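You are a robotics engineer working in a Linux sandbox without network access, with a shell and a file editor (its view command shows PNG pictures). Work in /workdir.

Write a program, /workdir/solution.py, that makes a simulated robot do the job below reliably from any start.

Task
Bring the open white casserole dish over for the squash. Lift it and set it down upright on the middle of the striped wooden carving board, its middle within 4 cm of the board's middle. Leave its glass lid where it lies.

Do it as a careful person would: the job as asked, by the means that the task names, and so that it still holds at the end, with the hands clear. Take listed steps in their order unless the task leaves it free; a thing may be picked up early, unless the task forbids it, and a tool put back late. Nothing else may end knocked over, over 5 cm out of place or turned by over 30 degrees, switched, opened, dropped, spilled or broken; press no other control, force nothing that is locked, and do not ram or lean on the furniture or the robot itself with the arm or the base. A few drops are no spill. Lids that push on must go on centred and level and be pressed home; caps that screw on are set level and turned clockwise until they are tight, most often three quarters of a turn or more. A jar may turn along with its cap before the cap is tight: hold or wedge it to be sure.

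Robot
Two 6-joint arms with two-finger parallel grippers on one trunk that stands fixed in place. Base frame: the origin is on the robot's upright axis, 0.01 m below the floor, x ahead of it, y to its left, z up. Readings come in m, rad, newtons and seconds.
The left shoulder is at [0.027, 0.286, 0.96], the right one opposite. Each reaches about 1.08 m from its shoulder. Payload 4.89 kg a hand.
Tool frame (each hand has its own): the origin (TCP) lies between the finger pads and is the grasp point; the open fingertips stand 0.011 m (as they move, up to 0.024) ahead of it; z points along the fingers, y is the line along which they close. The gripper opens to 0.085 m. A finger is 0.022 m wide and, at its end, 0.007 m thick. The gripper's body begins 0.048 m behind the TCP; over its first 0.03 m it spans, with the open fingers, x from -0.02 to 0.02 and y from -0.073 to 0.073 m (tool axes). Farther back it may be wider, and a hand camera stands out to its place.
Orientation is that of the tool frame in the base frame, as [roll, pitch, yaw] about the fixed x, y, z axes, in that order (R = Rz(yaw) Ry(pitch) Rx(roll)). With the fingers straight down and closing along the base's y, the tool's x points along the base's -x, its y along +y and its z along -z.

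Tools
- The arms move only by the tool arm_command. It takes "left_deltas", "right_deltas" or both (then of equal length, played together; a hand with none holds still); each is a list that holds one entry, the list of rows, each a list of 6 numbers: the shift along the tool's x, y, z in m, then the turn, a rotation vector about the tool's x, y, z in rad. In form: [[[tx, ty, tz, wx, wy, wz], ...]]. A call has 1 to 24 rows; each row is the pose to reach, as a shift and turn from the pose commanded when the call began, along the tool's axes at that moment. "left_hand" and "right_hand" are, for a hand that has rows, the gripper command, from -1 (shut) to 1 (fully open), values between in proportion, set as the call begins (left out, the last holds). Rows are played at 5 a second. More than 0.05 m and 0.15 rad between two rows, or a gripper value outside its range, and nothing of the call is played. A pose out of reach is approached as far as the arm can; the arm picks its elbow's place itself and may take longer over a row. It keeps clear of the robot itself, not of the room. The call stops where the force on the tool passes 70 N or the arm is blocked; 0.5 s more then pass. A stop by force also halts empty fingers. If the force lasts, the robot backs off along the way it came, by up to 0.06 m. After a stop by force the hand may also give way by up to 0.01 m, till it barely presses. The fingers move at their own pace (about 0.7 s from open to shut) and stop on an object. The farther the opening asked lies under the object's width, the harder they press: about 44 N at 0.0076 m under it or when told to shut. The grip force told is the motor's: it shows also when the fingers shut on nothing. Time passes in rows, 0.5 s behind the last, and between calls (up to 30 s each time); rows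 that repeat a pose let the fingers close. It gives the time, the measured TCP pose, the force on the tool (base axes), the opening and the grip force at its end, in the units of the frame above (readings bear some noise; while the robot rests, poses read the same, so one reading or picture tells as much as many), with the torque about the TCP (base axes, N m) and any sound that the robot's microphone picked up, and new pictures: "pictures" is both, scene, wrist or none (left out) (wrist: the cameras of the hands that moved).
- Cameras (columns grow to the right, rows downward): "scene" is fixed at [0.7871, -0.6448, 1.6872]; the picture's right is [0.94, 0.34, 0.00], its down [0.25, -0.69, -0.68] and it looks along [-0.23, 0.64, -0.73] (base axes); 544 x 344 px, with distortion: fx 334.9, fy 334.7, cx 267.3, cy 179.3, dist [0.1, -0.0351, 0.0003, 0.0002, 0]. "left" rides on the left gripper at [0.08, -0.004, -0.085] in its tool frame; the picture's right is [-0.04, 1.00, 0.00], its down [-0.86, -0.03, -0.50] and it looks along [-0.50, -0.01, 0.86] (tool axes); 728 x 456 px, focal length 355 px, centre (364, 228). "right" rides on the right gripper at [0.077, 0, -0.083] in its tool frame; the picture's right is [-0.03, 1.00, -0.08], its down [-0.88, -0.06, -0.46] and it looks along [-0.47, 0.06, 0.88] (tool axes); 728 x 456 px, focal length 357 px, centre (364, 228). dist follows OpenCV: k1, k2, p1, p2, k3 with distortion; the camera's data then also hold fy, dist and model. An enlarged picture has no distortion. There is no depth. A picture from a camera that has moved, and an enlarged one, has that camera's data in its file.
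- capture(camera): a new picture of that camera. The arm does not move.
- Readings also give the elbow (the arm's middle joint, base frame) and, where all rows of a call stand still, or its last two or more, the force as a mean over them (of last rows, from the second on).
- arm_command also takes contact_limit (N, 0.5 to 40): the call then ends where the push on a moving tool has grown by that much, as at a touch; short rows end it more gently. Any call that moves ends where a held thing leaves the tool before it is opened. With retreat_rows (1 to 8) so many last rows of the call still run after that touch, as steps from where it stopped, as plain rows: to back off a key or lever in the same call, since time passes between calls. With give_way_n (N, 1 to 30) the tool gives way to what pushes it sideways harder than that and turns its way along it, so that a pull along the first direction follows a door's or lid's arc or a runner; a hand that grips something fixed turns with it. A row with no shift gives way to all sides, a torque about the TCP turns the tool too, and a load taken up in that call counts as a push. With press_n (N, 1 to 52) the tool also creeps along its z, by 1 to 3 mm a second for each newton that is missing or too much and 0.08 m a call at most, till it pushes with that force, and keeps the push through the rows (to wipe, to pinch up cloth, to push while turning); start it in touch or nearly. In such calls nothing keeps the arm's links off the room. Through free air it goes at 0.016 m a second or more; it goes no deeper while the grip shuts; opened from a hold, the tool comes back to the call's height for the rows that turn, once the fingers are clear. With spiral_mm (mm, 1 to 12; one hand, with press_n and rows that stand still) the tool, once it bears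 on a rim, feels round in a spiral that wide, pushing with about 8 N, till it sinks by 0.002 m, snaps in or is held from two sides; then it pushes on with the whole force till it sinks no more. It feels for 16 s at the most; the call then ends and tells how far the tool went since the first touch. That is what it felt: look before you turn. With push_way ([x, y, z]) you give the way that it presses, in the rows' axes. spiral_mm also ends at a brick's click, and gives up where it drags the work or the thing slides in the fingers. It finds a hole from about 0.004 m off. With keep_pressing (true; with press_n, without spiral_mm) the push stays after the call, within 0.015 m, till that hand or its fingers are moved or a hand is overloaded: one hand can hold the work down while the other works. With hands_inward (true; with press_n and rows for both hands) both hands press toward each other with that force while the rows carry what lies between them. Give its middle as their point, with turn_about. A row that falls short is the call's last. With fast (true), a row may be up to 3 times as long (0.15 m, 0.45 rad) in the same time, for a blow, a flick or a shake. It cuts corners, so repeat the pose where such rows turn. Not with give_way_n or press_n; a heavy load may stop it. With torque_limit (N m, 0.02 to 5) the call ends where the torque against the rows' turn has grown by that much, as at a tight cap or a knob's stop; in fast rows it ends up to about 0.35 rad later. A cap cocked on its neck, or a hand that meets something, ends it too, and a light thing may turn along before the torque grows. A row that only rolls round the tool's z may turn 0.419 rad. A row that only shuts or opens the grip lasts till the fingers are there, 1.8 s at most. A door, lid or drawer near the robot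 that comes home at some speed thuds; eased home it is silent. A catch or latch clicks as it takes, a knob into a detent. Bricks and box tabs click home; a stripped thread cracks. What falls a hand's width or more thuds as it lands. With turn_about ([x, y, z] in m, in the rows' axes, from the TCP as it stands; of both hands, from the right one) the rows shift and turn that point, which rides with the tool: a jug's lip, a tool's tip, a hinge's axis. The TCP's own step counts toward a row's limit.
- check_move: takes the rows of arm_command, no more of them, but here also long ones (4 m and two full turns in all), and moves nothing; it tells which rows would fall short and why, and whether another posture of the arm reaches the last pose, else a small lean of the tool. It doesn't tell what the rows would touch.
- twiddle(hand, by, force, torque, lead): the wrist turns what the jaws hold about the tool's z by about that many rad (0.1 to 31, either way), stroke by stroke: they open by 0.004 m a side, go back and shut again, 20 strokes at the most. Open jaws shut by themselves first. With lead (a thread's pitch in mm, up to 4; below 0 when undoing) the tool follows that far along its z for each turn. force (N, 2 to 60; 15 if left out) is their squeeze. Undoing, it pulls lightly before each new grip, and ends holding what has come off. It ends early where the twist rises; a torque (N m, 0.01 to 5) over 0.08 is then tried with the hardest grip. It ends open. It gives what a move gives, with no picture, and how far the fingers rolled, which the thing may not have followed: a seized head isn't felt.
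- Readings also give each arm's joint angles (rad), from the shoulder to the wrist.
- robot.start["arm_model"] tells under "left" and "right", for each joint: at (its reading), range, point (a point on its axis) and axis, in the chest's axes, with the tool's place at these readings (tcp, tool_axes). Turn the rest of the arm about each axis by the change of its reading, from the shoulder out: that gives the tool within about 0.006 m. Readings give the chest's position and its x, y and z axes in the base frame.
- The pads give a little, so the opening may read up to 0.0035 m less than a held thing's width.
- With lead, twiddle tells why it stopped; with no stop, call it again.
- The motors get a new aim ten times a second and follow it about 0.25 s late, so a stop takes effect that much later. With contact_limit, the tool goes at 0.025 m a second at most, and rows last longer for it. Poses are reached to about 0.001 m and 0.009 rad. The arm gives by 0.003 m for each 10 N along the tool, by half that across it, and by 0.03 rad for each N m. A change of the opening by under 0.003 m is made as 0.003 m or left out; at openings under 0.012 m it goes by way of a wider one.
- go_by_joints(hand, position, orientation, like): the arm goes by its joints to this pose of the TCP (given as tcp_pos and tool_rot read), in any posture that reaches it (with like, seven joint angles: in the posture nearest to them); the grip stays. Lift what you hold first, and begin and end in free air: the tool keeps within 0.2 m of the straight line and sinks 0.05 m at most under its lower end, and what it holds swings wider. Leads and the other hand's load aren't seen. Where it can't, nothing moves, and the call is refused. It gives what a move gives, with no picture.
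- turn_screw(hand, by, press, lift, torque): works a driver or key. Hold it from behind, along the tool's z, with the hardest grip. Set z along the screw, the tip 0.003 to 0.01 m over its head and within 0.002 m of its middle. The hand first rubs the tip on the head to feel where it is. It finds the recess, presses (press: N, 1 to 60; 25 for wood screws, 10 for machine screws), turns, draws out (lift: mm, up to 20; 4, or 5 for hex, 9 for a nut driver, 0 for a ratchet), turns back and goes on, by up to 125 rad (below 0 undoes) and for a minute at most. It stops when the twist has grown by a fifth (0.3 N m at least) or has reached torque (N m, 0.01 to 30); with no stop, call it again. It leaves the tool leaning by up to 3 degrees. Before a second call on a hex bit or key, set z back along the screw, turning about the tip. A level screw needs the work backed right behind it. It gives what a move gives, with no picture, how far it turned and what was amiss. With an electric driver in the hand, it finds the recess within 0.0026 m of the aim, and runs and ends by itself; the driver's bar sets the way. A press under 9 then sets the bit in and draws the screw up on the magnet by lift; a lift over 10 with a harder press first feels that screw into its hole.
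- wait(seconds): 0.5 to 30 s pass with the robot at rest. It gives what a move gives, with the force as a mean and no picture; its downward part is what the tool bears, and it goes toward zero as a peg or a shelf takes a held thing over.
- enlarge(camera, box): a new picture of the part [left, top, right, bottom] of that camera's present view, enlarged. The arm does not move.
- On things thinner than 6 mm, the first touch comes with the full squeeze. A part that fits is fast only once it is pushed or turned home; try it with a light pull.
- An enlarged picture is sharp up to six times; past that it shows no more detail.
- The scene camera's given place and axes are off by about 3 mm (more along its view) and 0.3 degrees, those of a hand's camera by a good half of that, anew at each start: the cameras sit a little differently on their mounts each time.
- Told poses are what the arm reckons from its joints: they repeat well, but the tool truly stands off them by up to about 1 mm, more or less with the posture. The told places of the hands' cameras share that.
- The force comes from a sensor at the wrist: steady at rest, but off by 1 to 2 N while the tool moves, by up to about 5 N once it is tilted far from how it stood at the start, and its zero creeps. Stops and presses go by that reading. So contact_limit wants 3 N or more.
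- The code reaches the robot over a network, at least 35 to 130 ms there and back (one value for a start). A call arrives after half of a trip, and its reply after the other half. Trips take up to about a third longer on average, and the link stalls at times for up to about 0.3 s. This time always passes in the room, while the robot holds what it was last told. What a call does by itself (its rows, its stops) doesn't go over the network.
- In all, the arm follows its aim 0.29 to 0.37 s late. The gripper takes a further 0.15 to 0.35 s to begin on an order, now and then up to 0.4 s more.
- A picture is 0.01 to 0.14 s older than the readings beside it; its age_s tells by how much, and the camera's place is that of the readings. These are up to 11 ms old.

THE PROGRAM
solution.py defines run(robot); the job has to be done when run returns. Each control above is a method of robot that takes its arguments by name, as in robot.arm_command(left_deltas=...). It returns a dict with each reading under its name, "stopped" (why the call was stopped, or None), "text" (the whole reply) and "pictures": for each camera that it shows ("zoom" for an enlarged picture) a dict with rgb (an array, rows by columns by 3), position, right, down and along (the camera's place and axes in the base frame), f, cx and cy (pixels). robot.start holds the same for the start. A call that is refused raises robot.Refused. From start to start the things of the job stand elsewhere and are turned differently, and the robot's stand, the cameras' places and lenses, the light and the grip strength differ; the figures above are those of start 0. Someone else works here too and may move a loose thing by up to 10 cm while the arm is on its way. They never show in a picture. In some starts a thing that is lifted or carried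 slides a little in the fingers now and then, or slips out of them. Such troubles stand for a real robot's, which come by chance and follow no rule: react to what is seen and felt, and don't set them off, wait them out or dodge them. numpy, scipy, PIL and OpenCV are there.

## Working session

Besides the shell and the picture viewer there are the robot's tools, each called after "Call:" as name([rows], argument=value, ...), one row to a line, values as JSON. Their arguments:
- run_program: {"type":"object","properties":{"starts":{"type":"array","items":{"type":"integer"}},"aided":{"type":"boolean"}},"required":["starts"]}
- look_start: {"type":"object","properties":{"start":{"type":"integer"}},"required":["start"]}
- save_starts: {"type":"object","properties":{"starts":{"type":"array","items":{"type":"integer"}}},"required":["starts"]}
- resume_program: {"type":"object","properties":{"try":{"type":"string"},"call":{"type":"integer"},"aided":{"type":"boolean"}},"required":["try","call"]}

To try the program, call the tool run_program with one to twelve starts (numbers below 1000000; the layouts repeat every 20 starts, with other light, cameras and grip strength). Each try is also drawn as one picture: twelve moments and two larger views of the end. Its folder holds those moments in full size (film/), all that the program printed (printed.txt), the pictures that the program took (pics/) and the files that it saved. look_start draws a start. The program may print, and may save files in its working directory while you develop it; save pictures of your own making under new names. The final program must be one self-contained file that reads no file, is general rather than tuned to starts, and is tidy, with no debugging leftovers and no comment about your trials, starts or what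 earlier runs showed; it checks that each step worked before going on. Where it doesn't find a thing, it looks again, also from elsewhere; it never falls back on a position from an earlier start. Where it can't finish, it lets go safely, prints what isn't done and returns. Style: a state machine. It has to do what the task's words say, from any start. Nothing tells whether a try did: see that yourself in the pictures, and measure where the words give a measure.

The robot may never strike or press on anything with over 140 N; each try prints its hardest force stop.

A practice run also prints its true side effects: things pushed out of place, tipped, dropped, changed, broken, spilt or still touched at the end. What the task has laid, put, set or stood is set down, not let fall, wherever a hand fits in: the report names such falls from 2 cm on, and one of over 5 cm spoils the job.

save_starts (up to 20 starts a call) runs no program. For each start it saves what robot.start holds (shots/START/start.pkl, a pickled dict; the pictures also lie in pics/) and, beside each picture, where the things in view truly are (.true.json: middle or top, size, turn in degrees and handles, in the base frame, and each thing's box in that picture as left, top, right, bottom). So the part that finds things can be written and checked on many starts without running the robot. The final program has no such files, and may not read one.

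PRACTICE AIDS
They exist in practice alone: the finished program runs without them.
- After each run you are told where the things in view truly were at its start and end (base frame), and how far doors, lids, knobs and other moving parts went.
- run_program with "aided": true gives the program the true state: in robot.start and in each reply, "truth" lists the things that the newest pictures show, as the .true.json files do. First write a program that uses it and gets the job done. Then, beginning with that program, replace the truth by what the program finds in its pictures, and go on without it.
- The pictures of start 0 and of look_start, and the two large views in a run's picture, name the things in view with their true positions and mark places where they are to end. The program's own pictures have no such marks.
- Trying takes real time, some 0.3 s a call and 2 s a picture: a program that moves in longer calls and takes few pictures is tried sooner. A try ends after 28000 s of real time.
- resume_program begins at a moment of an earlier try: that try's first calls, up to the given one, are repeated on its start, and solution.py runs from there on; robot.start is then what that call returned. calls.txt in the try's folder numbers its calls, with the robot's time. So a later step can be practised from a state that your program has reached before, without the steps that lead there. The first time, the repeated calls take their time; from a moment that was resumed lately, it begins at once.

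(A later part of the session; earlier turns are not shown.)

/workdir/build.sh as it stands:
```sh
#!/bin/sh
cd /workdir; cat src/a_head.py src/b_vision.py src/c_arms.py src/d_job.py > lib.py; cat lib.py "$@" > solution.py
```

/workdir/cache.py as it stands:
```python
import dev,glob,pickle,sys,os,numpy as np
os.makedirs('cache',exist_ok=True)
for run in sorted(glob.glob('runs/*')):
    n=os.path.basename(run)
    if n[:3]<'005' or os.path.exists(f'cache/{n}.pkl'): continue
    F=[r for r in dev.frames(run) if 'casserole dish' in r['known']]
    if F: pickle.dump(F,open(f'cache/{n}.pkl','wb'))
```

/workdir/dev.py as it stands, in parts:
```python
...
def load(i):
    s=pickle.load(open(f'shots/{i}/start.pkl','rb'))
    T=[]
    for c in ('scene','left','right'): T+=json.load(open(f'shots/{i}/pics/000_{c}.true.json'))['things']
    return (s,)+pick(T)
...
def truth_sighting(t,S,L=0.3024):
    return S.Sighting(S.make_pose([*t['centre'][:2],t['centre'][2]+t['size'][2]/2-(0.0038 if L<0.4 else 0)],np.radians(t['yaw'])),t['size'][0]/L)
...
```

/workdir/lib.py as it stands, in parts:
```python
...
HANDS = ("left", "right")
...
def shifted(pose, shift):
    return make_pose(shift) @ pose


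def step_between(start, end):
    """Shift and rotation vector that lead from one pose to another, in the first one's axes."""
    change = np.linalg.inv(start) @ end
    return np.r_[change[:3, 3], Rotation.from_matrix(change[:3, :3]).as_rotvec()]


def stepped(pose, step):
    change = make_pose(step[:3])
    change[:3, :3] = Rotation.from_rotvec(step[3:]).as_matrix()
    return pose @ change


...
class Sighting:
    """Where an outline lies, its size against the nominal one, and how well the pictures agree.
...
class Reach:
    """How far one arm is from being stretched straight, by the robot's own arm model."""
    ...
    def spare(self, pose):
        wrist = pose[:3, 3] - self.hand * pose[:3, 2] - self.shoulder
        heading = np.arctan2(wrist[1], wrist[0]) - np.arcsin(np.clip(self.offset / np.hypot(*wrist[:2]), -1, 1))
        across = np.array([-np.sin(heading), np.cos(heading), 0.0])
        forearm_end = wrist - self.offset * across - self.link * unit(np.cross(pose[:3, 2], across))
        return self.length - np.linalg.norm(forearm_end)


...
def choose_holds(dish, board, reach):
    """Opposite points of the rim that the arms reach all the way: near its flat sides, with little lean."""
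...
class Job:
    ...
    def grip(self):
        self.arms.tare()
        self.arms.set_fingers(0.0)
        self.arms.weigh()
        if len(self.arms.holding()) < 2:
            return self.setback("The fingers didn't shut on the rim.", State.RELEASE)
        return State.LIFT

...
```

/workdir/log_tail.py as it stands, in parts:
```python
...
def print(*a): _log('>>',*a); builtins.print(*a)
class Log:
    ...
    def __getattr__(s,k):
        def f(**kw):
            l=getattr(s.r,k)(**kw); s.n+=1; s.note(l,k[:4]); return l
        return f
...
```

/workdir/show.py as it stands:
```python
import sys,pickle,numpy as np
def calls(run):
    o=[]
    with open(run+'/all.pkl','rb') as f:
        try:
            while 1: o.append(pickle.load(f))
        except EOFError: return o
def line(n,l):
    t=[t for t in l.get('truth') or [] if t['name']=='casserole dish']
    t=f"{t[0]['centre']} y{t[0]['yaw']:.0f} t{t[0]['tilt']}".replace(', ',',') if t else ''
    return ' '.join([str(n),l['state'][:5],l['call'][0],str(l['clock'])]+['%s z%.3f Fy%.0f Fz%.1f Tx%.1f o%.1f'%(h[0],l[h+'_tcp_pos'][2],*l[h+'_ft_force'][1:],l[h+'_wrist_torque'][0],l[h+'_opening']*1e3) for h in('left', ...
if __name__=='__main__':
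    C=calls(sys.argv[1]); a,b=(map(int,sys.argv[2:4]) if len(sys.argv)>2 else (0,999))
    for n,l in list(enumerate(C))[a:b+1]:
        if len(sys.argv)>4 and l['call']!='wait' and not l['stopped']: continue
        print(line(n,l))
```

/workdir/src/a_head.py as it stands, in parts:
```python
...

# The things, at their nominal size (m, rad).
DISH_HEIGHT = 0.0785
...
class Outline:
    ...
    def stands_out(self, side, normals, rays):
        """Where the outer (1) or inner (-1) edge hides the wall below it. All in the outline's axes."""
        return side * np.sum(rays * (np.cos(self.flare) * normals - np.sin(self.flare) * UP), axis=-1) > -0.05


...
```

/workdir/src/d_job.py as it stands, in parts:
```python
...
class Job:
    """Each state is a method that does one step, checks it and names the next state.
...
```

```bash
cd /workdir && cat > drop_tail.py <<'E'

MODES={ # by dish x at the start: hands, state, call number in that state, share of rows
 0.788:(('left',),'carry',0,0.3), 0.659:(('right',),'carry',0,0.7), 0.625:(('left','right'),'carry',0,0.7),
 0.562:(('left','right'),'carry',1,0.5), 0.702:(('right',),'lift',0,0.8), 0.641:(('left',),'carry',1,0.3)}
class Drop(Log):
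    def __init__(s,robot):
        super().__init__(robot); s.count={}
        x=s.truth['casserole dish']['centre'][0]; s.mode=MODES[min(MODES,key=lambda k:abs(k-x))]; print(s.mode)
    def arm_command(s,**kw):
        cmd=Log.__getattr__(s,'arm_command')
        n=s.count[s.state]=s.count.get(s.state,-1)+1
        hands,state,k,share=s.mode
        if (state,k)!=(s.state,n): return cmd(**kw)
        R={h:kw[h+'_deltas'][0] for h in HANDS}; m=max(1,int(share*len(R['left'])))
        cmd(**{h+'_deltas':[R[h][:m]] for h in HANDS})
        still={h+'_deltas':[[[0]*6]] for h in HANDS}
        cmd(**still,**{h+'_hand':0.0 for h in hands},pictures='scene')
        cmd(**still,**{h+'_hand':-1.0 for h in hands},pictures='scene')
        P=lambda r: stepped(np.eye(4),np.array(r))
        return cmd(**{h+'_deltas':[[step_between(P(R[h][m-1]),P(r)).tolist() for r in R[h][m:]]] for h in HANDS},pictures='scene') if all(s.r.wait(seconds=0.5)[h+'_opening']>0.004 for h in hands) else dict(cmd(**still),stopped='lost')
def run(robot):
    Job(Drop(robot)).run()
E
./build.sh log_tail.py drop_tail.py; python -c "import solution"
```

```text
(no output)
```

Call:
run_program(starts=[29,30,31,32,33,34], aided=true)

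```text
start 29: the program ran to its end; ended at 113 s after 48 calls; force stops 0; side effects: none; picture: runs/008_start29/film.png
truly, at the start (base frame, m): casserole dish middle [0.788, -0.174, 0.955], turned 14.0 degrees; carving board top [0.652, 0.293, 0.954], turned 101.0 degrees; carving board middle [0.654, 0.284, 0.934], turned 101.0 degrees; pepper jar cap middle [0.88, 0.511, 1.102], turned 4.0 degrees; salt jar lid middle [0.918, 0.322, 0.995], turned to -0.0 degrees (shut 0.0, open 125.0); salt jar clasp middle [0.94, 0.286, 1.0], turned to 0.0 degrees (shut 0.0, open 100.0); pepper jar middle [0.88, 0.511, 1.013], turned 4.0 degrees; salt jar middle [0.918, 0.322, 0.951], turned 32.0 degrees; pan cupboard first drawer middle [0.639, 0.411, 0.756], slid to 0.0 (shut 0.0, open 0.38); squash half middle [0.524, 0.669, 0.956], turned 62.0 degrees
truly, at the end (base frame, m): casserole dish middle [0.65, 0.281, 0.995], turned 15.0 degrees; carving board top [0.652, 0.293, 0.954], turned 101.0 degrees
truly, parts that move: salt jar lid turns from 0 (shut) to 125 (open) degrees: -0 at the start, -0 to -0 on the way, -0 at the end; salt jar clasp turns from 0 (shut) to 100 (open) degrees: 0 at the start, 0 to 0 on the way, 0 at the end; pan cupboard first drawer slides from 0 (shut) to 380 (open) mm: 0 at the start, 0 to 0 on the way, 0 at the end; pan cupboard second drawer slides from 0 (shut) to 380 (open) mm: 0 at the start, 0 to 0 on the way, 0 at the end
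(('left',), 'carry', 0, 0.3)
The fingers met something on the way down.
The dish slipped or was held up on the way.
Done: the dish stands upright, 0.1 cm from the middle of the board.

start 30: the program ran to its end; ended at 60 s after 32 calls; force stops 0; side effects: none; picture: runs/008_start30/film.png
truly, at the start (base frame, m): casserole dish middle [0.659, -0.228, 0.951], turned -16.0 degrees; carving board top [0.693, 0.249, 0.95], turned 91.0 degrees; carving board middle [0.694, 0.239, 0.93], turned 91.0 degrees; pepper jar cap middle [0.955, 0.418, 1.099], turned -29.0 degrees
truly, at the end (base frame, m): casserole dish middle [0.697, 0.246, 0.991], turned -16.0 degrees; carving board top [0.693, 0.249, 0.95], turned 91.0 degrees
truly, parts that move: salt jar lid turns from 0 (shut) to 125 (open) degrees: -0 at the start, -0 to -0 on the way, -0 at the end; salt jar clasp turns from 0 (shut) to 100 (open) degrees: 0 at the start, 0 to 0 on the way, 0 at the end
(('right',), 'carry', 0, 0.7)
Done: the dish stands upright, 0.7 cm from the middle of the board.

start 31: the program ran to its end; ended at 82 s after 36 calls; force stops 0; side effects: none; picture: runs/008_start31/film.png
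truly, at the start (base frame, m): casserole dish middle [0.625, -0.221, 0.952], turned -10.0 degrees; carving board top [0.675, 0.24, 0.95], turned 97.0 degrees; carving board middle [0.676, 0.23, 0.93], turned 97.0 degrees
truly, at the end (base frame, m): casserole dish middle [0.677, 0.231, 0.992], turned -8.0 degrees; carving board top [0.675, 0.24, 0.95], turned 97.0 degrees
truly, parts that move: salt jar clasp turns from 0 (shut) to 100 (open) degrees: 0 at the start, 0 to 0 on the way, 0 at the end; salt jar lid turns from 0 (shut) to 125 (open) degrees: -0 at the start, -0 to -0 on the way, -0 at the end
(('left', 'right'), 'carry', 0, 0.7)
The dish slipped or was held up on the way.
Done: the dish stands upright, 0.2 cm from the middle of the board.

start 32: the program ran to its end; ended at 66 s after 26 calls; force stops 0; side effects: none; picture: runs/008_start32/film.png
truly, at the start (base frame, m): casserole dish middle [0.562, -0.286, 0.953], turned 171.0 degrees; carving board top [0.675, 0.186, 0.951], turned 89.0 degrees; carving board middle [0.675, 0.176, 0.931], turned 89.0 degrees
truly, at the end (base frame, m): casserole dish middle [0.676, 0.174, 0.993], turned 171.0 degrees; carving board top [0.675, 0.186, 0.951], turned 89.0 degrees
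truly, parts that move: salt jar lid turns from 0 (shut) to 125 (open) degrees: -0 at the start, -0 to -0 on the way, -0 at the end; salt jar clasp turns from 0 (shut) to 100 (open) degrees: 0 at the start, 0 to 0 on the way, 0 at the end
(('left', 'right'), 'carry', 1, 0.5)
The rim isn't between the fingers as planned.
The dish slipped or was held up on the way.
Done: the dish stands upright, 0.3 cm from the middle of the board.

start 33: the program ran to its end; ended at 115 s after 49 calls; force stops 0; side effects: none; picture: runs/008_start33/film.png
truly, at the start (base frame, m): casserole dish middle [0.702, -0.195, 0.948], turned -173.0 degrees; carving board top [0.591, 0.273, 0.948], turned 97.0 degrees; carving board middle [0.592, 0.263, 0.928], turned 97.0 degrees; pepper jar cap middle [0.823, 0.432, 1.096], turned -28.0 degrees; pepper jar middle [0.823, 0.432, 1.006], turned -28.0 degrees; pan cupboard second drawer middle [0.605, -0.053, 0.749], slid to 0.0 (shut 0.0, open 0.38)
truly, at the end (base frame, m): casserole dish middle [0.593, 0.263, 0.988], turned -173.0 degrees; carving board top [0.591, 0.273, 0.948], turned 97.0 degrees
truly, parts that move: pan cupboard second drawer slides from 0 (shut) to 380 (open) mm: 0 at the start, 0 to 0 on the way, 0 at the end; salt jar clasp turns from 0 (shut) to 100 (open) degrees: 0 at the start, 0 to 0 on the way, 0 at the end; salt jar lid turns from 0 (shut) to 125 (open) degrees: -0 at the start, -0 to -0 on the way, -0 at the end
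(('right',), 'lift', 0, 0.8)
The dish didn't come up in both hands.
The fingers met something on the way down.
Done: the dish stands upright, 0.2 cm from the middle of the board.

start 34: the program ran to its end; ended at 114 s after 71 calls; force stops 0; side effects: none; picture: runs/008_start34/film.png
truly, at the start (base frame, m): casserole dish middle [0.641, -0.214, 0.955], turned -166.0 degrees; carving board top [0.585, 0.259, 0.957], turned 100.0 degrees; carving board middle [0.587, 0.249, 0.937], turned 100.0 degrees; pepper jar middle [0.836, 0.464, 1.015], turned 42.0 degrees
truly, at the end (base frame, m): casserole dish middle [0.586, 0.248, 0.995], turned -165.0 degrees; carving board top [0.585, 0.259, 0.957], turned 100.0 degrees; carving board middle [0.587, 0.249, 0.937], turned 100.0 degrees
(('left',), 'carry', 1, 0.3)
Done: the dish stands upright, 0.4 cm from the middle of the board.
```

```bash
cd /workdir && python show.py runs/008_start29 12 34 | cut -c1-150; echo;  python show.py runs/008_start31 9 27 | cut -c1-150; echo; python show.py runs/008_start34 10 34 w | cut -c1-150
```

```text
12 lift w 38.4 l z1.058 Fy8 Fz-6.4 Tx0.0 o10.3 r z1.058 Fy-8 Fz-7.9 Tx-0.1 o10.3 [0.859,-0.122,1.03] y14 t0 
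13 carry a 39.7 l z1.058 Fy7 Fz-5.8 Tx-0.1 o10.3 r z1.057 Fy-7 Fz-7.7 Tx-0.0 o9.1 [0.835,-0.104,1.031] y14 t0 
14 carry a 41.0 l z1.061 Fy-1 Fz0.3 Tx0.2 o43.2 r z1.058 Fy1 Fz-14.0 Tx-1.1 o16.8 [0.835,-0.11,1.004] y15 t16 
15 carry a 42.6 l z1.061 Fy-1 Fz0.3 Tx0.1 o0.0 r z1.058 Fy1 Fz-13.7 Tx-1.1 o16.8 [0.835,-0.11,1.004] y15 t16 
16 carry a 44.6 l z1.061 Fy-1 Fz0.2 Tx0.1 o0.0 r z1.058 Fy1 Fz-13.7 Tx-1.1 o16.8 [0.835,-0.11,1.004] y15 t16 
17 set_d a 47.1 l z1.146 Fy-0 Fz-0.4 Tx0.0 o0.0 r z1.058 Fy1 Fz-13.6 Tx-1.1 o16.8 [0.835,-0.11,1.004] y15 t16 
18 set_d w 48.2 l z1.146 Fy-0 Fz-0.2 Tx0.0 o0.0 r z1.058 Fy1 Fz-13.8 Tx-1.1 o16.8 [0.835,-0.11,1.004] y15 t16 
19 set_d a 53.7 l z1.146 Fy-1 Fz-0.1 Tx0.1 o0.0 r z0.990 Fy1 Fz-7.9 Tx-0.6 o10.8 [0.834,-0.102,0.958] y14 t2 
20 set_d a 55.3 l z1.146 Fy-0 Fz-0.2 Tx0.0 o0.0 r z0.983 Fy1 Fz-8.7 Tx-0.8 o10.3 [0.834,-0.101,0.955] y15 t0 row 5 (right hand): the force on the to
21 set_d w 56.3 l z1.146 Fy-0 Fz-0.2 Tx0.1 o0.0 r z0.984 Fy1 Fz-9.5 Tx-0.8 o10.3 [0.834,-0.101,0.955] y15 t0 
22 set_d a 57.3 l z1.146 Fy-0 Fz-0.3 Tx0.0 o0.0 r z0.983 Fy1 Fz-6.9 Tx-0.6 o10.1 [0.833,-0.101,0.955] y15 t0 
23 set_d w 58.3 l z1.146 Fy-0 Fz-0.3 Tx0.1 o0.0 r z0.983 Fy0 Fz-7.5 Tx-0.4 o10.1 [0.833,-0.101,0.955] y15 t0 
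24 set_d a 59.3 l z1.146 Fy-0 Fz-0.2 Tx0.1 o0.0 r z0.982 Fy1 Fz-4.5 Tx-0.4 o10.3 [0.833,-0.101,0.955] y15 t0 
25 set_d w 60.3 l z1.146 Fy-0 Fz-0.3 Tx0.0 o0.0 r z0.982 Fy1 Fz-6.3 Tx-0.3 o10.3 [0.833,-0.101,0.955] y15 t0 
26 set_d a 61.3 l z1.146 Fy-0 Fz-0.1 Tx0.0 o0.0 r z0.982 Fy0 Fz-2.0 Tx-0.5 o10.3 [0.833,-0.101,0.955] y15 t0 
27 set_d w 62.3 l z1.146 Fy-0 Fz0.0 Tx0.1 o0.0 r z0.982 Fy0 Fz0.8 Tx-0.6 o10.3 [0.833,-0.101,0.955] y15 t0 
28 relea a 64.7 l z1.146 Fy-0 Fz-0.1 Tx0.1 o40.1 r z0.983 Fy1 Fz-0.4 Tx-0.1 o40.1 [0.833,-0.101,0.955] y15 t0 
29 withd a 67.2 l z1.146 Fy-0 Fz-0.1 Tx0.0 o40.1 r z1.064 Fy2 Fz-0.2 Tx-0.2 o40.1 [0.833,-0.101,0.955] y15 t0 
30 look a 71.2 l z1.371 Fy0 Fz-0.9 Tx-0.0 o85.2 r z1.366 Fy0 Fz-0.2 Tx0.0 o85.2 [0.833,-0.101,0.955] y15 t0 
31 appro a 77.1 l z1.071 Fy-0 Fz0.6 Tx0.0 o40.3 r z1.071 Fy1 Fz0.1 Tx-0.1 o40.1 [0.833,-0.101,0.955] y15 t0 
32 strad a 81.8 l z0.983 Fy-0 Fz1.0 Tx0.0 o40.3 r z0.982 Fy0 Fz0.1 Tx-0.1 o40.1 [0.833,-0.101,0.955] y15 t0 
33 grip w 82.9 l z0.983 Fy0 Fz1.1 Tx-0.0 o40.3 r z0.982 Fy0 Fz0.1 Tx-0.1 o40.1 [0.833,-0.101,0.955] y15 t0 
34 grip a 84.5 l z0.981 Fy6 Fz0.0 Tx0.2 o9.1 r z0.982 Fy-6 Fz0.3 Tx-0.2 o10.1 [0.834,-0.102,0.955] y15 t0 

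9 carry a 22.4 l z1.050 Fy4 Fz-3.2 Tx0.1 o10.5 r z1.047 Fy-5 Fz-10.1 Tx-0.7 o9.3 [0.686,-0.11,1.016] y-10 t2 
10 carry a 23.9 l z1.050 Fy-6 Fz3.1 Tx-0.1 o43.2 r z1.049 Fy-0 Fz1.1 Tx0.0 o42.0 [0.685,-0.117,0.979] y-9 t15 
11 carry a 25.5 l z1.050 Fy-6 Fz2.0 Tx-0.1 o10.5 r z1.049 Fy-1 Fz1.2 Tx0.1 o0.0 [0.684,-0.11,0.987] y-11 t6 
12 carry a 28.6 l z1.050 Fy-5 Fz2.5 Tx-0.1 o10.5 r z1.049 Fy-0 Fz1.1 Tx0.0 o0.0 [0.684,-0.11,0.987] y-11 t7 
13 set_d a 31.2 l z1.050 Fy-5 Fz2.4 Tx-0.1 o10.5 r z1.134 Fy-0 Fz-0.1 Tx0.0 o0.0 [0.684,-0.11,0.987] y-11 t7 
14 set_d w 32.3 l z1.050 Fy-5 Fz3.3 Tx-0.1 o10.5 r z1.134 Fy-0 Fz0.0 Tx0.0 o0.0 [0.684,-0.11,0.987] y-11 t7 
15 relea a 34.4 l z1.053 Fy-5 Fz4.1 Tx-0.2 o41.1 r z1.134 Fy-0 Fz0.0 Tx0.0 o39.9 [0.686,-0.115,0.978] y-8 t17 
16 withd a 37.0 l z1.134 Fy0 Fz-0.4 Tx-0.1 o40.5 r z1.134 Fy-0 Fz-0.1 Tx0.0 o39.9 [0.687,-0.109,0.979] y-8 t18 
17 look a 40.4 l z1.368 Fy0 Fz0.2 Tx0.0 o85.2 r z1.360 Fy0 Fz0.0 Tx-0.1 o85.2 [0.687,-0.109,0.979] y-8 t18 
18 appro a 48.1 l z1.120 Fy1 Fz0.1 Tx-0.1 o39.9 r z1.048 Fy-1 Fz1.7 Tx-0.0 o39.9 [0.687,-0.109,0.979] y-8 t18 
19 strad a 52.6 l z1.038 Fy0 Fz0.6 Tx-0.0 o39.9 r z0.974 Fy-1 Fz2.0 Tx-0.1 o39.9 [0.687,-0.109,0.979] y-8 t18 
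20 grip w 53.8 l z1.038 Fy0 Fz0.2 Tx0.0 o39.9 r z0.975 Fy-1 Fz2.2 Tx-0.1 o39.9 [0.687,-0.109,0.979] y-8 t18 
21 grip a 55.6 l z1.037 Fy2 Fz0.7 Tx0.2 o9.6 r z0.974 Fy-4 Fz2.2 Tx-0.4 o10.5 [0.687,-0.11,0.979] y-8 t18 
22 grip w 56.7 l z1.037 Fy3 Fz0.2 Tx-0.0 o9.6 r z0.974 Fy-6 Fz2.5 Tx0.1 o10.5 [0.687,-0.11,0.979] y-8 t18 
23 lift a 60.0 l z1.045 Fy4 Fz-7.3 Tx0.1 o9.6 r z1.045 Fy-3 Fz-6.3 Tx-0.1 o10.5 [0.687,-0.121,1.017] y-8 t0 
24 lift w 61.1 l z1.045 Fy4 Fz-7.5 Tx0.0 o9.6 r z1.045 Fy-4 Fz-6.5 Tx-0.0 o10.5 [0.687,-0.121,1.017] y-8 t0 
25 carry a 62.9 l z1.044 Fy4 Fz-7.6 Tx-0.0 o9.6 r z1.045 Fy-5 Fz-5.8 Tx0.0 o10.5 [0.714,-0.059,1.016] y-8 t0 
26 carry w 64.0 l z1.044 Fy4 Fz-7.7 Tx-0.0 o9.6 r z1.045 Fy-4 Fz-5.4 Tx-0.1 o10.5 [0.714,-0.059,1.017] y-8 t0 
27 carry a 68.3 l z1.045 Fy5 Fz-8.3 Tx0.1 o9.6 r z1.045 Fy-6 Fz-5.6 Tx0.1 o10.5 [0.678,0.231,1.017] y-8 t0 

10 carry w 24.7 l z1.052 Fy7 Fz-7.1 Tx-0.4 o9.6 r z1.053 Fy-7 Fz-3.8 Tx0.5 o9.6 [0.638,-0.035,1.018] y-166 t2 
15 carry w 35.0 l z1.054 Fy16 Fz-0.2 Tx-0.4 o9.0 r z1.052 Fy-18 Fz-6.0 Tx0.3 o9.3 [0.588,0.241,1.003] y-166 t6 
16 set_d w 36.0 l z1.054 Fy16 Fz0.1 Tx-0.4 o9.0 r z1.052 Fy-18 Fz-6.4 Tx0.3 o9.3 [0.588,0.241,1.003] y-166 t6 
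17 set_d a 37.2 l z1.054 Fy2 Fz1.0 Tx-0.8 o8.3 r z1.049 Fy-3 Fz-6.2 Tx0.5 o9.3 [0.588,0.241,1.002] y-166 t5 row 3 (left hand): the force on the too
18 set_d w 38.3 l z1.054 Fy2 Fz0.3 Tx-0.7 o8.3 r z1.049 Fy-3 Fz-6.6 Tx0.4 o9.3 [0.588,0.241,1.002] y-166 t5 
20 set_d w 40.3 l z1.054 Fy3 Fz0.6 Tx-0.8 o8.3 r z1.049 Fy-5 Fz-6.0 Tx0.5 o9.3 [0.588,0.241,1.002] y-166 t5 
22 set_d w 42.3 l z1.054 Fy2 Fz0.6 Tx-0.7 o8.0 r z1.048 Fy-5 Fz-5.1 Tx0.6 o9.3 [0.588,0.241,1.001] y-166 t4 
24 set_d w 44.3 l z1.055 Fy3 Fz0.8 Tx-0.7 o8.0 r z1.046 Fy-5 Fz-3.5 Tx0.7 o9.3 [0.588,0.241,1.001] y-166 t4 
26 set_d w 46.3 l z1.055 Fy3 Fz1.1 Tx-0.8 o7.7 r z1.045 Fy-5 Fz-2.6 Tx0.8 o9.6 [0.588,0.241,1.0] y-166 t3 
28 set_d w 48.2 l z1.055 Fy3 Fz1.5 Tx-0.6 o7.0 r z1.044 Fy-6 Fz-2.2 Tx0.8 o9.6 [0.588,0.241,1.0] y-166 t3 
30 set_d w 50.2 l z1.055 Fy4 Fz2.0 Tx-0.7 o7.0 r z1.043 Fy-7 Fz-1.7 Tx0.8 o9.6 [0.588,0.242,0.999] y-166 t3 
32 set_d w 52.2 l z1.055 Fy4 Fz1.9 Tx-0.6 o6.7 r z1.042 Fy-7 Fz-2.2 Tx0.8 o9.6 [0.588,0.242,0.999] y-166 t2 
34 set_d w 54.2 l z1.055 Fy4 Fz2.6 Tx-0.6 o6.4 r z1.040 Fy-7 Fz-1.8 Tx0.7 o9.6 [0.588,0.242,0.998] y-166 t2 
```

View /workdir/runs/008_start31/film.png

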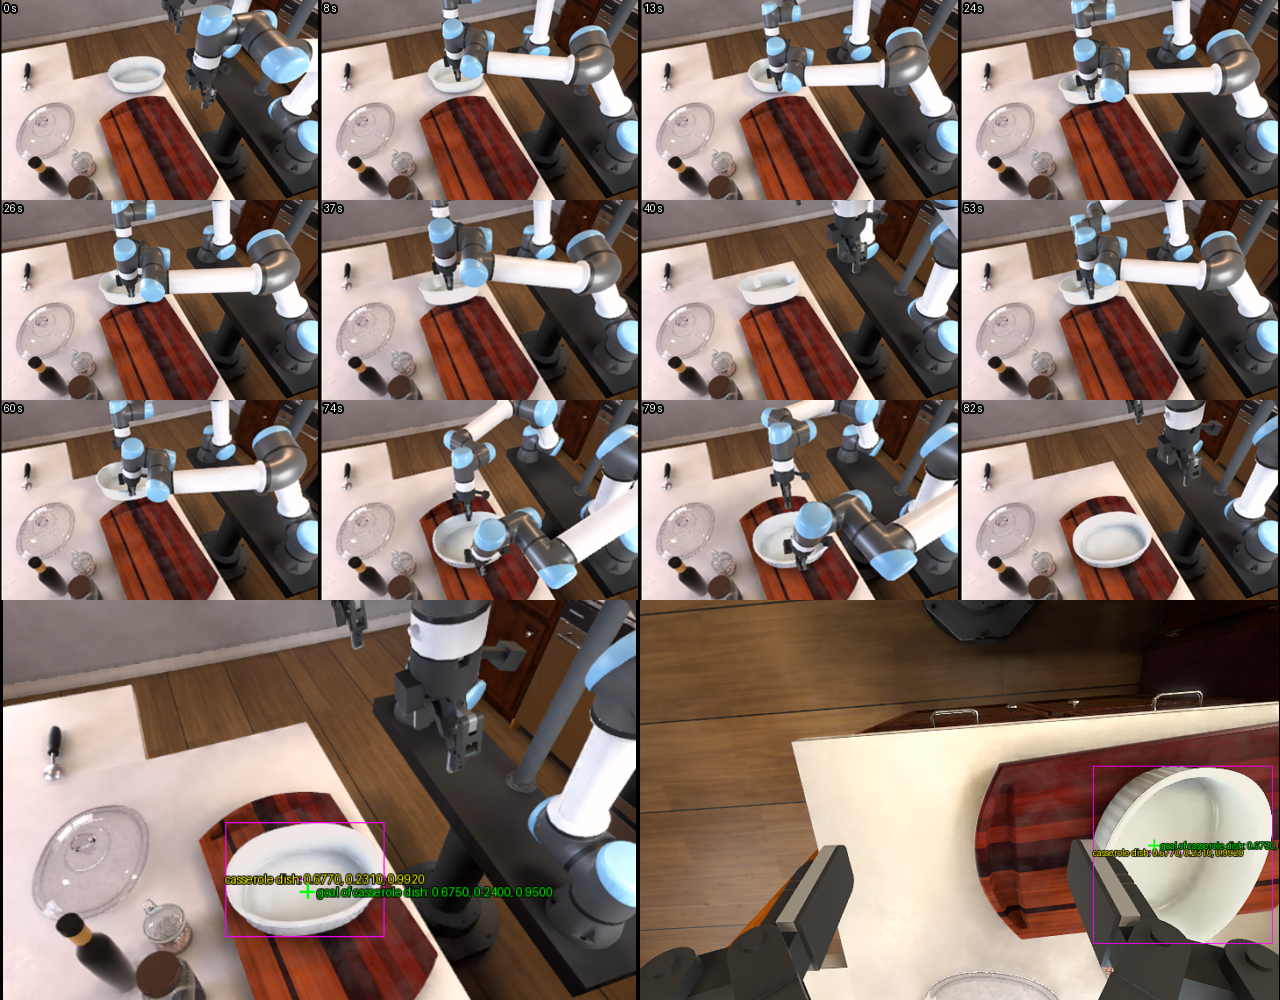

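```bash
cd /workdir && export OMP_NUM_THREADS=1 OPENBLAS_NUM_THREADS=1; cat > t.py <<'E'
import lib as S, dev, numpy as np
for i in range(20):
    s,d,b=dev.load(i)
    if not b or not d: print(i,'no truth'); continue
    reach={h:S.Reach(s['arm_model'][h],s['chest position']) for h in S.HANDS}
    D=dev.truth_sighting(d,S); B=dev.truth_sighting(b,S,0.578); bad=0; sp=[]; lean=[]
    for a in np.arange(12)*np.pi/6:
        E=S.Sighting(S.shifted(D.pose,[.1*np.cos(a),.1*np.sin(a),0.01]),D.scale)
        H=S.choose_holds(E,B,reach)
        if not H: bad+=1; continue
        sp.append(min(reach[h].spare(E.pose@H[h].hover) for h in H)); lean.append(max(np.degrees(np.arccos(-H[h].grip[2,2])) for h in H))
    print(i,d['centre'][:2],round(d['yaw']),'bad',bad,'spare %.3f lean %.0f'%(min(sp),max(lean)),end=' | ' if i%2==0 else '\n')
E
python t.py; python cache.py; python evalv.py look '008*'; ./build.sh; awk 'length>120' solution.py; python -m pyflakes solution.py 2>&1 | head
```

```text
0 [0.667, -0.23] 175 bad 0 spare 0.025 lean 21 | 1 [0.682, -0.187] 177 bad 0 spare 0.021 lean 17
2 [0.582, -0.225] -24 bad 0 spare 0.025 lean 17 | 3 [0.575, -0.139] -6 bad 0 spare 0.076 lean 12
4 [0.565, -0.238] 6 bad 0 spare 0.055 lean 12 | 5 [0.667, -0.124] 151 bad 0 spare 0.022 lean 21
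6 [0.564, -0.186] -173 bad 0 spare 0.095 lean 12 | 7 [0.562, -0.201] 25 bad 0 spare 0.105 lean 13
8 [0.669, -0.257] -8 bad 0 spare 0.021 lean 21 | 9 [0.788, -0.174] 14 bad 0 spare 0.026 lean 31
10 [0.659, -0.228] -16 bad 0 spare 0.023 lean 21 | 11 [0.625, -0.221] -10 bad 0 spare 0.021 lean 17
12 [0.562, -0.286] 171 bad 0 spare 0.022 lean 13 | 13 [0.702, -0.195] -173 bad 0 spare 0.024 lean 17
14 [0.641, -0.214] -166 bad 0 spare 0.032 lean 12 | 15 [0.648, -0.186] 13 bad 0 spare 0.045 lean 13
16 [0.683, -0.248] 168 bad 0 spare 0.021 lean 26 | 17 [0.642, -0.276] 151 bad 0 spare 0.020 lean 26
18 [0.652, -0.28] 1 bad 0 spare 0.021 lean 21 | 19 [0.655, -0.24] -174 bad 0 spare 0.021 lean 17
008_start29/r005.pkl  -7.1  -4.1   4.4 y -2.7 s -1.8 0.93 1.88 t0 |  -4.9  -3.7   4.9 y  0.3 s -2.4 1.00 1.46 | wrong [0.62 1.34]
008_start31/r017.pkl  -0.9 -12.5  -6.8 y -2.0 s  0.0 0.89 2.33 t-0 |   1.5   0.9  -8.7 y  0.1 s -0.5 0.99 1.20 | wrong [0.7  1.88]
008_start32/r001.pkl  -1.5   0.7   2.4 y -0.1 s  0.4 0.83 1.67 t0 |   0.6  -0.7  -0.6 y -0.7 s -1.7 0.98 1.23 | wrong [0.6  1.49]
008_start32/r005.pkl   4.3   0.4 -10.7 y  0.8 s  3.5 0.88 2.11 t0 |   0.6  -0.7  -0.4 y -0.7 s -1.7 0.97 1.07 | wrong [0.68 1.63]
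19 of 19 time 2.4
mean  -0.6  -1.9  -2.0 y -0.4 s  0.6 0.93 2.25 | sd   2.7   3.1   4.2 y  1.1 s  1.3 0.05 0.26 | max [ 7.1 12.5 10.7  3.4  3.5] min [0.83 1.67]
mean  -0.8  -1.0  -2.7 y  0.0 s -1.2 0.97 1.37 | sd   2.4   2.2   5.1 y  0.4 s  0.8 0.03 0.20 | max [6.2 7.7 9.2 0.8 2.7] min [0.9  1.08]
wrong max [0.70404984 1.88125   ]
    sides, kept = np.nonzero([visible & outline.stands_out(side, outline.normals, rays @ axes) for side in outline.sides])
python3.13: No module named pyflakes
```

```bash
cd /workdir && python - <<'E'
p='src/b_vision.py'; s=open(p).read()
s=s.replace('''    sides, kept = np.nonzero([visible & outline.stands_out(side, outline.normals, rays @ axes) for side in outline.sides])
''','''    distinct = [outline.stands_out(side, outline.normals, rays @ axes) for side in outline.sides]
    sides, kept = np.nonzero(visible & distinct)
''')
open(p,'w').write(s)
p='src/a_head.py'; s=open(p).read()
s=s.replace("# The things, at their nominal size (m, rad).","# The things, at their nominal size (m, rad). The dish is measured to the middle of its rim's bead.")
open(p,'w').write(s)
E
./build.sh; awk 'length>120' solution.py; grep -n -i -E "open\(|pickle|truth|debug|trial|TODO" solution.py; sed -n 1,50p solution.py; sed -n 98,125p solution.py; sed -n 245,385p solution.py; for n in $(grep -oE "^[A-Z_]+ =" solution.py | cut -d' ' -f1) $(grep -oE "def [a-z_]+" solution.py | cut -d' ' -f2); do c=$(grep -cw $n solution.py); [ $c -lt 2 ] && echo once $n; done; export OMP_NUM_THREADS=1; python evalv.py look '007_start29'
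```

```text
"""Lift the white casserole dish with both hands and stand it on the middle of the carving board.

The dish's rim and the board's top are found by fitting their outlines to the edges in all three
cameras. The hands pinch the rim at opposite points, so that the dish hangs level between them.
Poses are 4 x 4 matrices in the base frame.
"""
from dataclasses import dataclass
from enum import Enum, auto
from itertools import product

import cv2
import numpy as np
from scipy.spatial.transform import Rotation

HANDS = ("left", "right")
SIDE = {"left": 1.0, "right": -1.0}
UP = np.array([0.0, 0.0, 1.0])

# The things, at their nominal size (m, rad). The dish is measured to the middle of its rim's bead.
DISH_HEIGHT = 0.0785
RIM_BEAD = 0.006
WALL_FLARE = 0.21
WALL_INSET = 0.003
BOARD_THICKNESS = 0.04

# Where things are looked for: the x and y ranges of the work area, heights for a worktop, the grid's step (m).
WORK_AREA = ((0.25, 1.15), (-0.65, 0.85))
WORK_HEIGHTS = np.arange(0.88, 1.04, 0.025)
CELL = 0.006

# Places to look from: the left hand's position, the right hand's, and how far both tip back.
LOOKOUTS = (
    ((0.50, 0.24, 1.37), (0.52, -0.20, 1.36), 0.18),
    ((0.50, 0.30, 1.37), (0.48, -0.08, 1.34), 0.18),
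    ((0.46, 0.08, 1.35), (0.50, -0.33, 1.38), 0.20),
    ((0.62, 0.20, 1.29), (0.62, -0.15, 1.28), 0.05),
    ((0.40, 0.35, 1.42), (0.40, -0.10, 1.42), 0.10),
)

# The handling (m, rad, N).
FULL_OPENING = 0.085
RIM_OPENING = 0.04
RIM_THICKNESS = (0.004, 0.022)
GRIP_DEPTH = 0.008
HOVER = 0.079
CLEARANCE = 0.035
REACH_SPARE = 0.02
GOOD_ENOUGH = 0.02
LEVEL = 0.1
TOUCH = 6.0


def unit(vectors):
    return vectors / (np.linalg.norm(vectors, axis=-1, keepdims=True) + 1e-12)


# ---------------------------------------------------------------- shapes

class Outline:
    """The upper edge of a thing: a flat, closed line that runs anticlockwise round its middle.

    contrast rates, from 0 to 1, how well a colour just on the thing and one just off it suit
    this edge. A rim is a bead of some radius round the line, on a wall with an outward flare.
    It shows an edge on its inner side as well as on its outer.
    """

    def __init__(self, corners, contrast, bead=0.0, flare=0.0, count=160):
        loop = np.vstack([corners, corners[:1]])
        way = np.r_[0, np.cumsum(np.linalg.norm(np.diff(loop, axis=0), axis=1))]
        even = np.linspace(0, way[-1], count, endpoint=False)
        self.points = np.c_[np.interp(even, way, loop[:, 0]), np.interp(even, way, loop[:, 1]), np.zeros(count)]
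        self.normals = unit(np.cross(np.roll(self.points, -1, 0) - np.roll(self.points, 1, 0), UP))
        self.sides = (1, -1) if bead else (1,)
        self.contrast, self.bead, self.flare = contrast, bead, flare

    def stands_out(self, side, normals, rays):
        """Where the outer (1) or inner (-1) edge hides the wall below it. All in the outline's axes."""
        return side * np.sum(rays * (np.cos(self.flare) * normals - np.sin(self.flare) * UP), axis=-1) > -0.05

    def sample(self, pixels, blur=0.0):
        image = cv2.GaussianBlur(self.image, (0, 0), blur) if blur else self.image
        return cv2.remap(image, pixels.astype(np.float32), None, cv2.INTER_LINEAR, borderMode=cv2.BORDER_REPLICATE)


def views_of(reading, dish=None):
    """The pictures of a reply, knowing what the robot, and the dish if given, hide in them."""
    balls = robot_balls(reading)
    if dish:
        wall = dish.place(0.75 * RIM.points[::8] - 0.03 * UP)
        balls = np.vstack([balls, np.c_[wall, np.full(len(wall), 0.048)]])
    return [View(name, picture, balls) for name, picture in reading["pictures"].items()]


def edge_maps(outline, views, grid, directions):
    """For each outward direction, how well each cell of a level grid suits the outline's edge."""
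    maps = np.zeros((directions, *grid.shape[:2]), np.float32)
    for view in views:
        pixels = view.project(grid)
        flat = view.sample(pixels, blur=1.0)
        usable = cv2.erode(view.in_frame(pixels).astype(np.uint8), np.ones((5, 5), np.uint8))
        rays = unit(grid - view.position)
        for k, side in product(range(directions), outline.sides):
            normal = make_pose(yaw=2 * np.pi * k / directions)[:3, 0]
            on, off = (cv2.warpAffine(flat, np.c_[np.eye(2), -side * (outline.bead + gap) / CELL * normal[1::-1]],
                                      flat.shape[1::-1], borderMode=cv2.BORDER_REPLICATE) for gap in (-0.007, 0.007))
            maps[k] += usable * outline.stands_out(side, normal, rays) * outline.contrast(on, off)
    return maps - 0.25 * (np.roll(maps, directions // 4, 0) + np.roll(maps, -directions // 4, 0))


def search(outline, views, heights, scales, yaw_step, wanted=4):
    """Slide the level outline over the work area, and return its best few distinct places."""
    border, directions = 52, 16
    x, y = np.meshgrid(*(np.arange(low, high, CELL) for low, high in WORK_AREA), indexing="ij")
    found = []
    for height in heights:
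        maps = edge_maps(outline, views, np.stack([x, y, np.full_like(x, height)], -1), directions)
        maps = np.pad(maps, ((0, 0), (border, border), (border, border)))
        for scale, yaw in product(scales, np.arange(0, np.pi, yaw_step)):
            turn = make_pose(yaw=yaw)[:2, :3]
            cells = np.rint(scale * outline.points[::4] @ turn.T / CELL).astype(int) + border
            normals = outline.normals[::4] @ turn.T
            ways = np.rint(np.arctan2(normals[:, 1], normals[:, 0]) * directions / (2 * np.pi)).astype(int)
            score = sum(maps[k, i:i + x.shape[0], j:j + x.shape[1]] for k, (i, j) in zip(ways, cells))
            peak = score.argmax()
            found.append((score.flat[peak], Sighting(make_pose((x.flat[peak], y.flat[peak], height), yaw), scale)))
    places = []
    for _, guess in sorted(found, key=lambda entry: -entry[0]):
        if all(np.linalg.norm(guess.middle - other.middle) > 0.025 for other in places):
            places.append(guess)
    return places[:wanted]


def match_edges(outline, sighting, view, spread):
    """Look for the edge near each point where the outline stands against the background.

    Returns these points, the direction in which each should move and how far (m),
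    the size of one sample there (m) and the edge's strength.
    """
    axes = sighting.pose[:3, :3]
    line = sighting.place(outline.points)
    rays = unit(line - view.position)
    visible = view.in_frame(view.project(line)) & view.unhidden(line)
    distinct = [outline.stands_out(side, outline.normals, rays @ axes) for side in outline.sides]
    sides, kept = np.nonzero(visible & distinct)
    if not len(kept):
        return None
    tangents = np.cross(UP, outline.normals[kept]) @ axes.T
    ways = np.take(outline.sides, sides)[:, None] * unit(np.cross(rays[kept], tangents))
    points = line[kept] + outline.bead * sighting.scale * ways
    size = np.maximum((points - view.position) @ view.axes[2] / view.focal[0], 0.0006)
    steps = np.arange(-24, 25)
    across = points[:, None] + (size[:, None] * steps)[..., None] * ways[:, None]
    colours = np.mean([view.sample(view.project(across + (k * size[:, None] * tangents)[:, None]))
                       for k in (-2, -1, 0, 1, 2)], axis=0)
    pairs = (colours[:, 1:] + colours[:, :-1]) / 2
    strength = outline.contrast(pairs[:, :-3], pairs[:, 3:])
    slope = np.linalg.norm(colours[:, 2:] - colours[:, :-2], axis=-1)
    strength *= (slope[:, 1:-1] >= slope[:, :-2]) & (slope[:, 1:-1] >= slope[:, 2:])
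    offsets = size[:, None] * steps[2:-2]
    nearness = np.exp(-0.5 * (offsets / np.maximum(spread, 2 * size)[:, None]) ** 2)
    best = np.arange(len(points)), np.argmax(strength ** 2 * nearness, axis=1)
    return points, ways, offsets[best], size, strength[best]


def fit(outline, views, guess, scale_play, tilt_play=0.001):
    """Pull a guessed outline onto the edges. Each camera may be off by its slack."""
    sighting = Sighting(guess.pose.copy(), guess.scale)
    camera_errors = np.zeros((len(views), 3))
    play = np.r_[0.03, 0.03, 0.03, tilt_play, tilt_play, 0.3, scale_play, np.repeat([v.slack for v in views], 3)]
    for spread in (0.014, 0.012, 0.01, 0.008, 0.006, 0.005, 0.004, 0.003, 0.003, 0.002, 0.002):
        strayed = np.r_[np.zeros(3), np.cross(guess.pose[:3, 2], sighting.pose[:3, 2]),
                        sighting.scale - guess.scale, camera_errors.ravel()]
        stiffness, pull = np.diag(play ** -2.0), -strayed / play ** 2
        seen = agreed = 0
        for k, view in enumerate(views):
            apparent = Sighting(shifted(sighting.pose, camera_errors[k]), sighting.scale)
            match = match_edges(outline, apparent, view, spread)
            if match is None:
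                continue
            points, ways, offsets, size, strength = match
            arms = points - apparent.middle
            rows = np.zeros((len(points), len(play)))
            rows[:, :7] = np.c_[ways, np.cross(arms, ways), np.sum(arms * ways, axis=1)]
            rows[:, 7 + 3 * k:10 + 3 * k] = ways
            scatter = np.hypot(size, spread / 3)
            weights = (strength / (2 * scatter) / (1 + (offsets / (2 * scatter)) ** 2)) ** 2
            stiffness += rows.T * weights @ rows
            pull += rows.T * weights @ offsets
            seen += len(points)
            agreed += np.sum((np.abs(offsets) < 1.1 * size + 0.0006) & (strength > 0.35))
        change = np.linalg.solve(stiffness, pull)
        sighting.pose[:3, 3] += change[:3]
        sighting.pose[:3, :3] = Rotation.from_rotvec(change[3:6]).as_matrix() @ sighting.pose[:3, :3]
        sighting.scale *= 1 + change[6]
        camera_errors += change[7:].reshape(-1, 3)
        sighting.support, sighting.evidence = agreed / max(seen, 1), agreed / len(outline.points)
    return sighting


def best_of(sightings):
    return max(sightings, key=lambda sighting: sighting.evidence * sighting.support, default=None)


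def is_sure(sighting, support, evidence):
    return sighting is not None and sighting.support >= support and sighting.evidence >= evidence


def foot_height(dish, board):
    """How far the middle of the dish's foot is above the board's top."""
    return dish.place(-DISH_HEIGHT * UP)[2] - board.middle[2]


def find_dish(views, board):
    """The dish on the worktop, on the board, or leaning between them. The flat lid lies too low to pass."""
    def pick(guesses, tilt_play):
        fits = (fit(RIM, views, guess, 0.05, tilt_play) for guess in guesses)
        return best_of(dish for dish in fits
                       if abs(dish.scale - 1) < 0.2 and -BOARD_THICKNESS - 0.025 < foot_height(dish, board) < 0.03)

once approach
once straddle
once lift
once set_down
once release
once withdraw
2 of 2 time 1.9
mean  -3.1  -1.8   1.4 y -0.2 s -0.6 0.98 2.54 | sd   1.7   1.0   1.6 y  0.0 s  0.9 0.00 0.20 | max [4.8 2.8 3.1 0.2 1.6] min [0.98 2.34]
mean  -4.3  -4.0   1.7 y  0.2 s -1.8 0.99 1.36 | sd   0.5   0.3   3.3 y  0.0 s  0.6 0.01 0.10 | max [4.9 4.3 5.  0.2 2.4] min [0.97 1.26]
wrong max [0.59445844 1.475     ]
```

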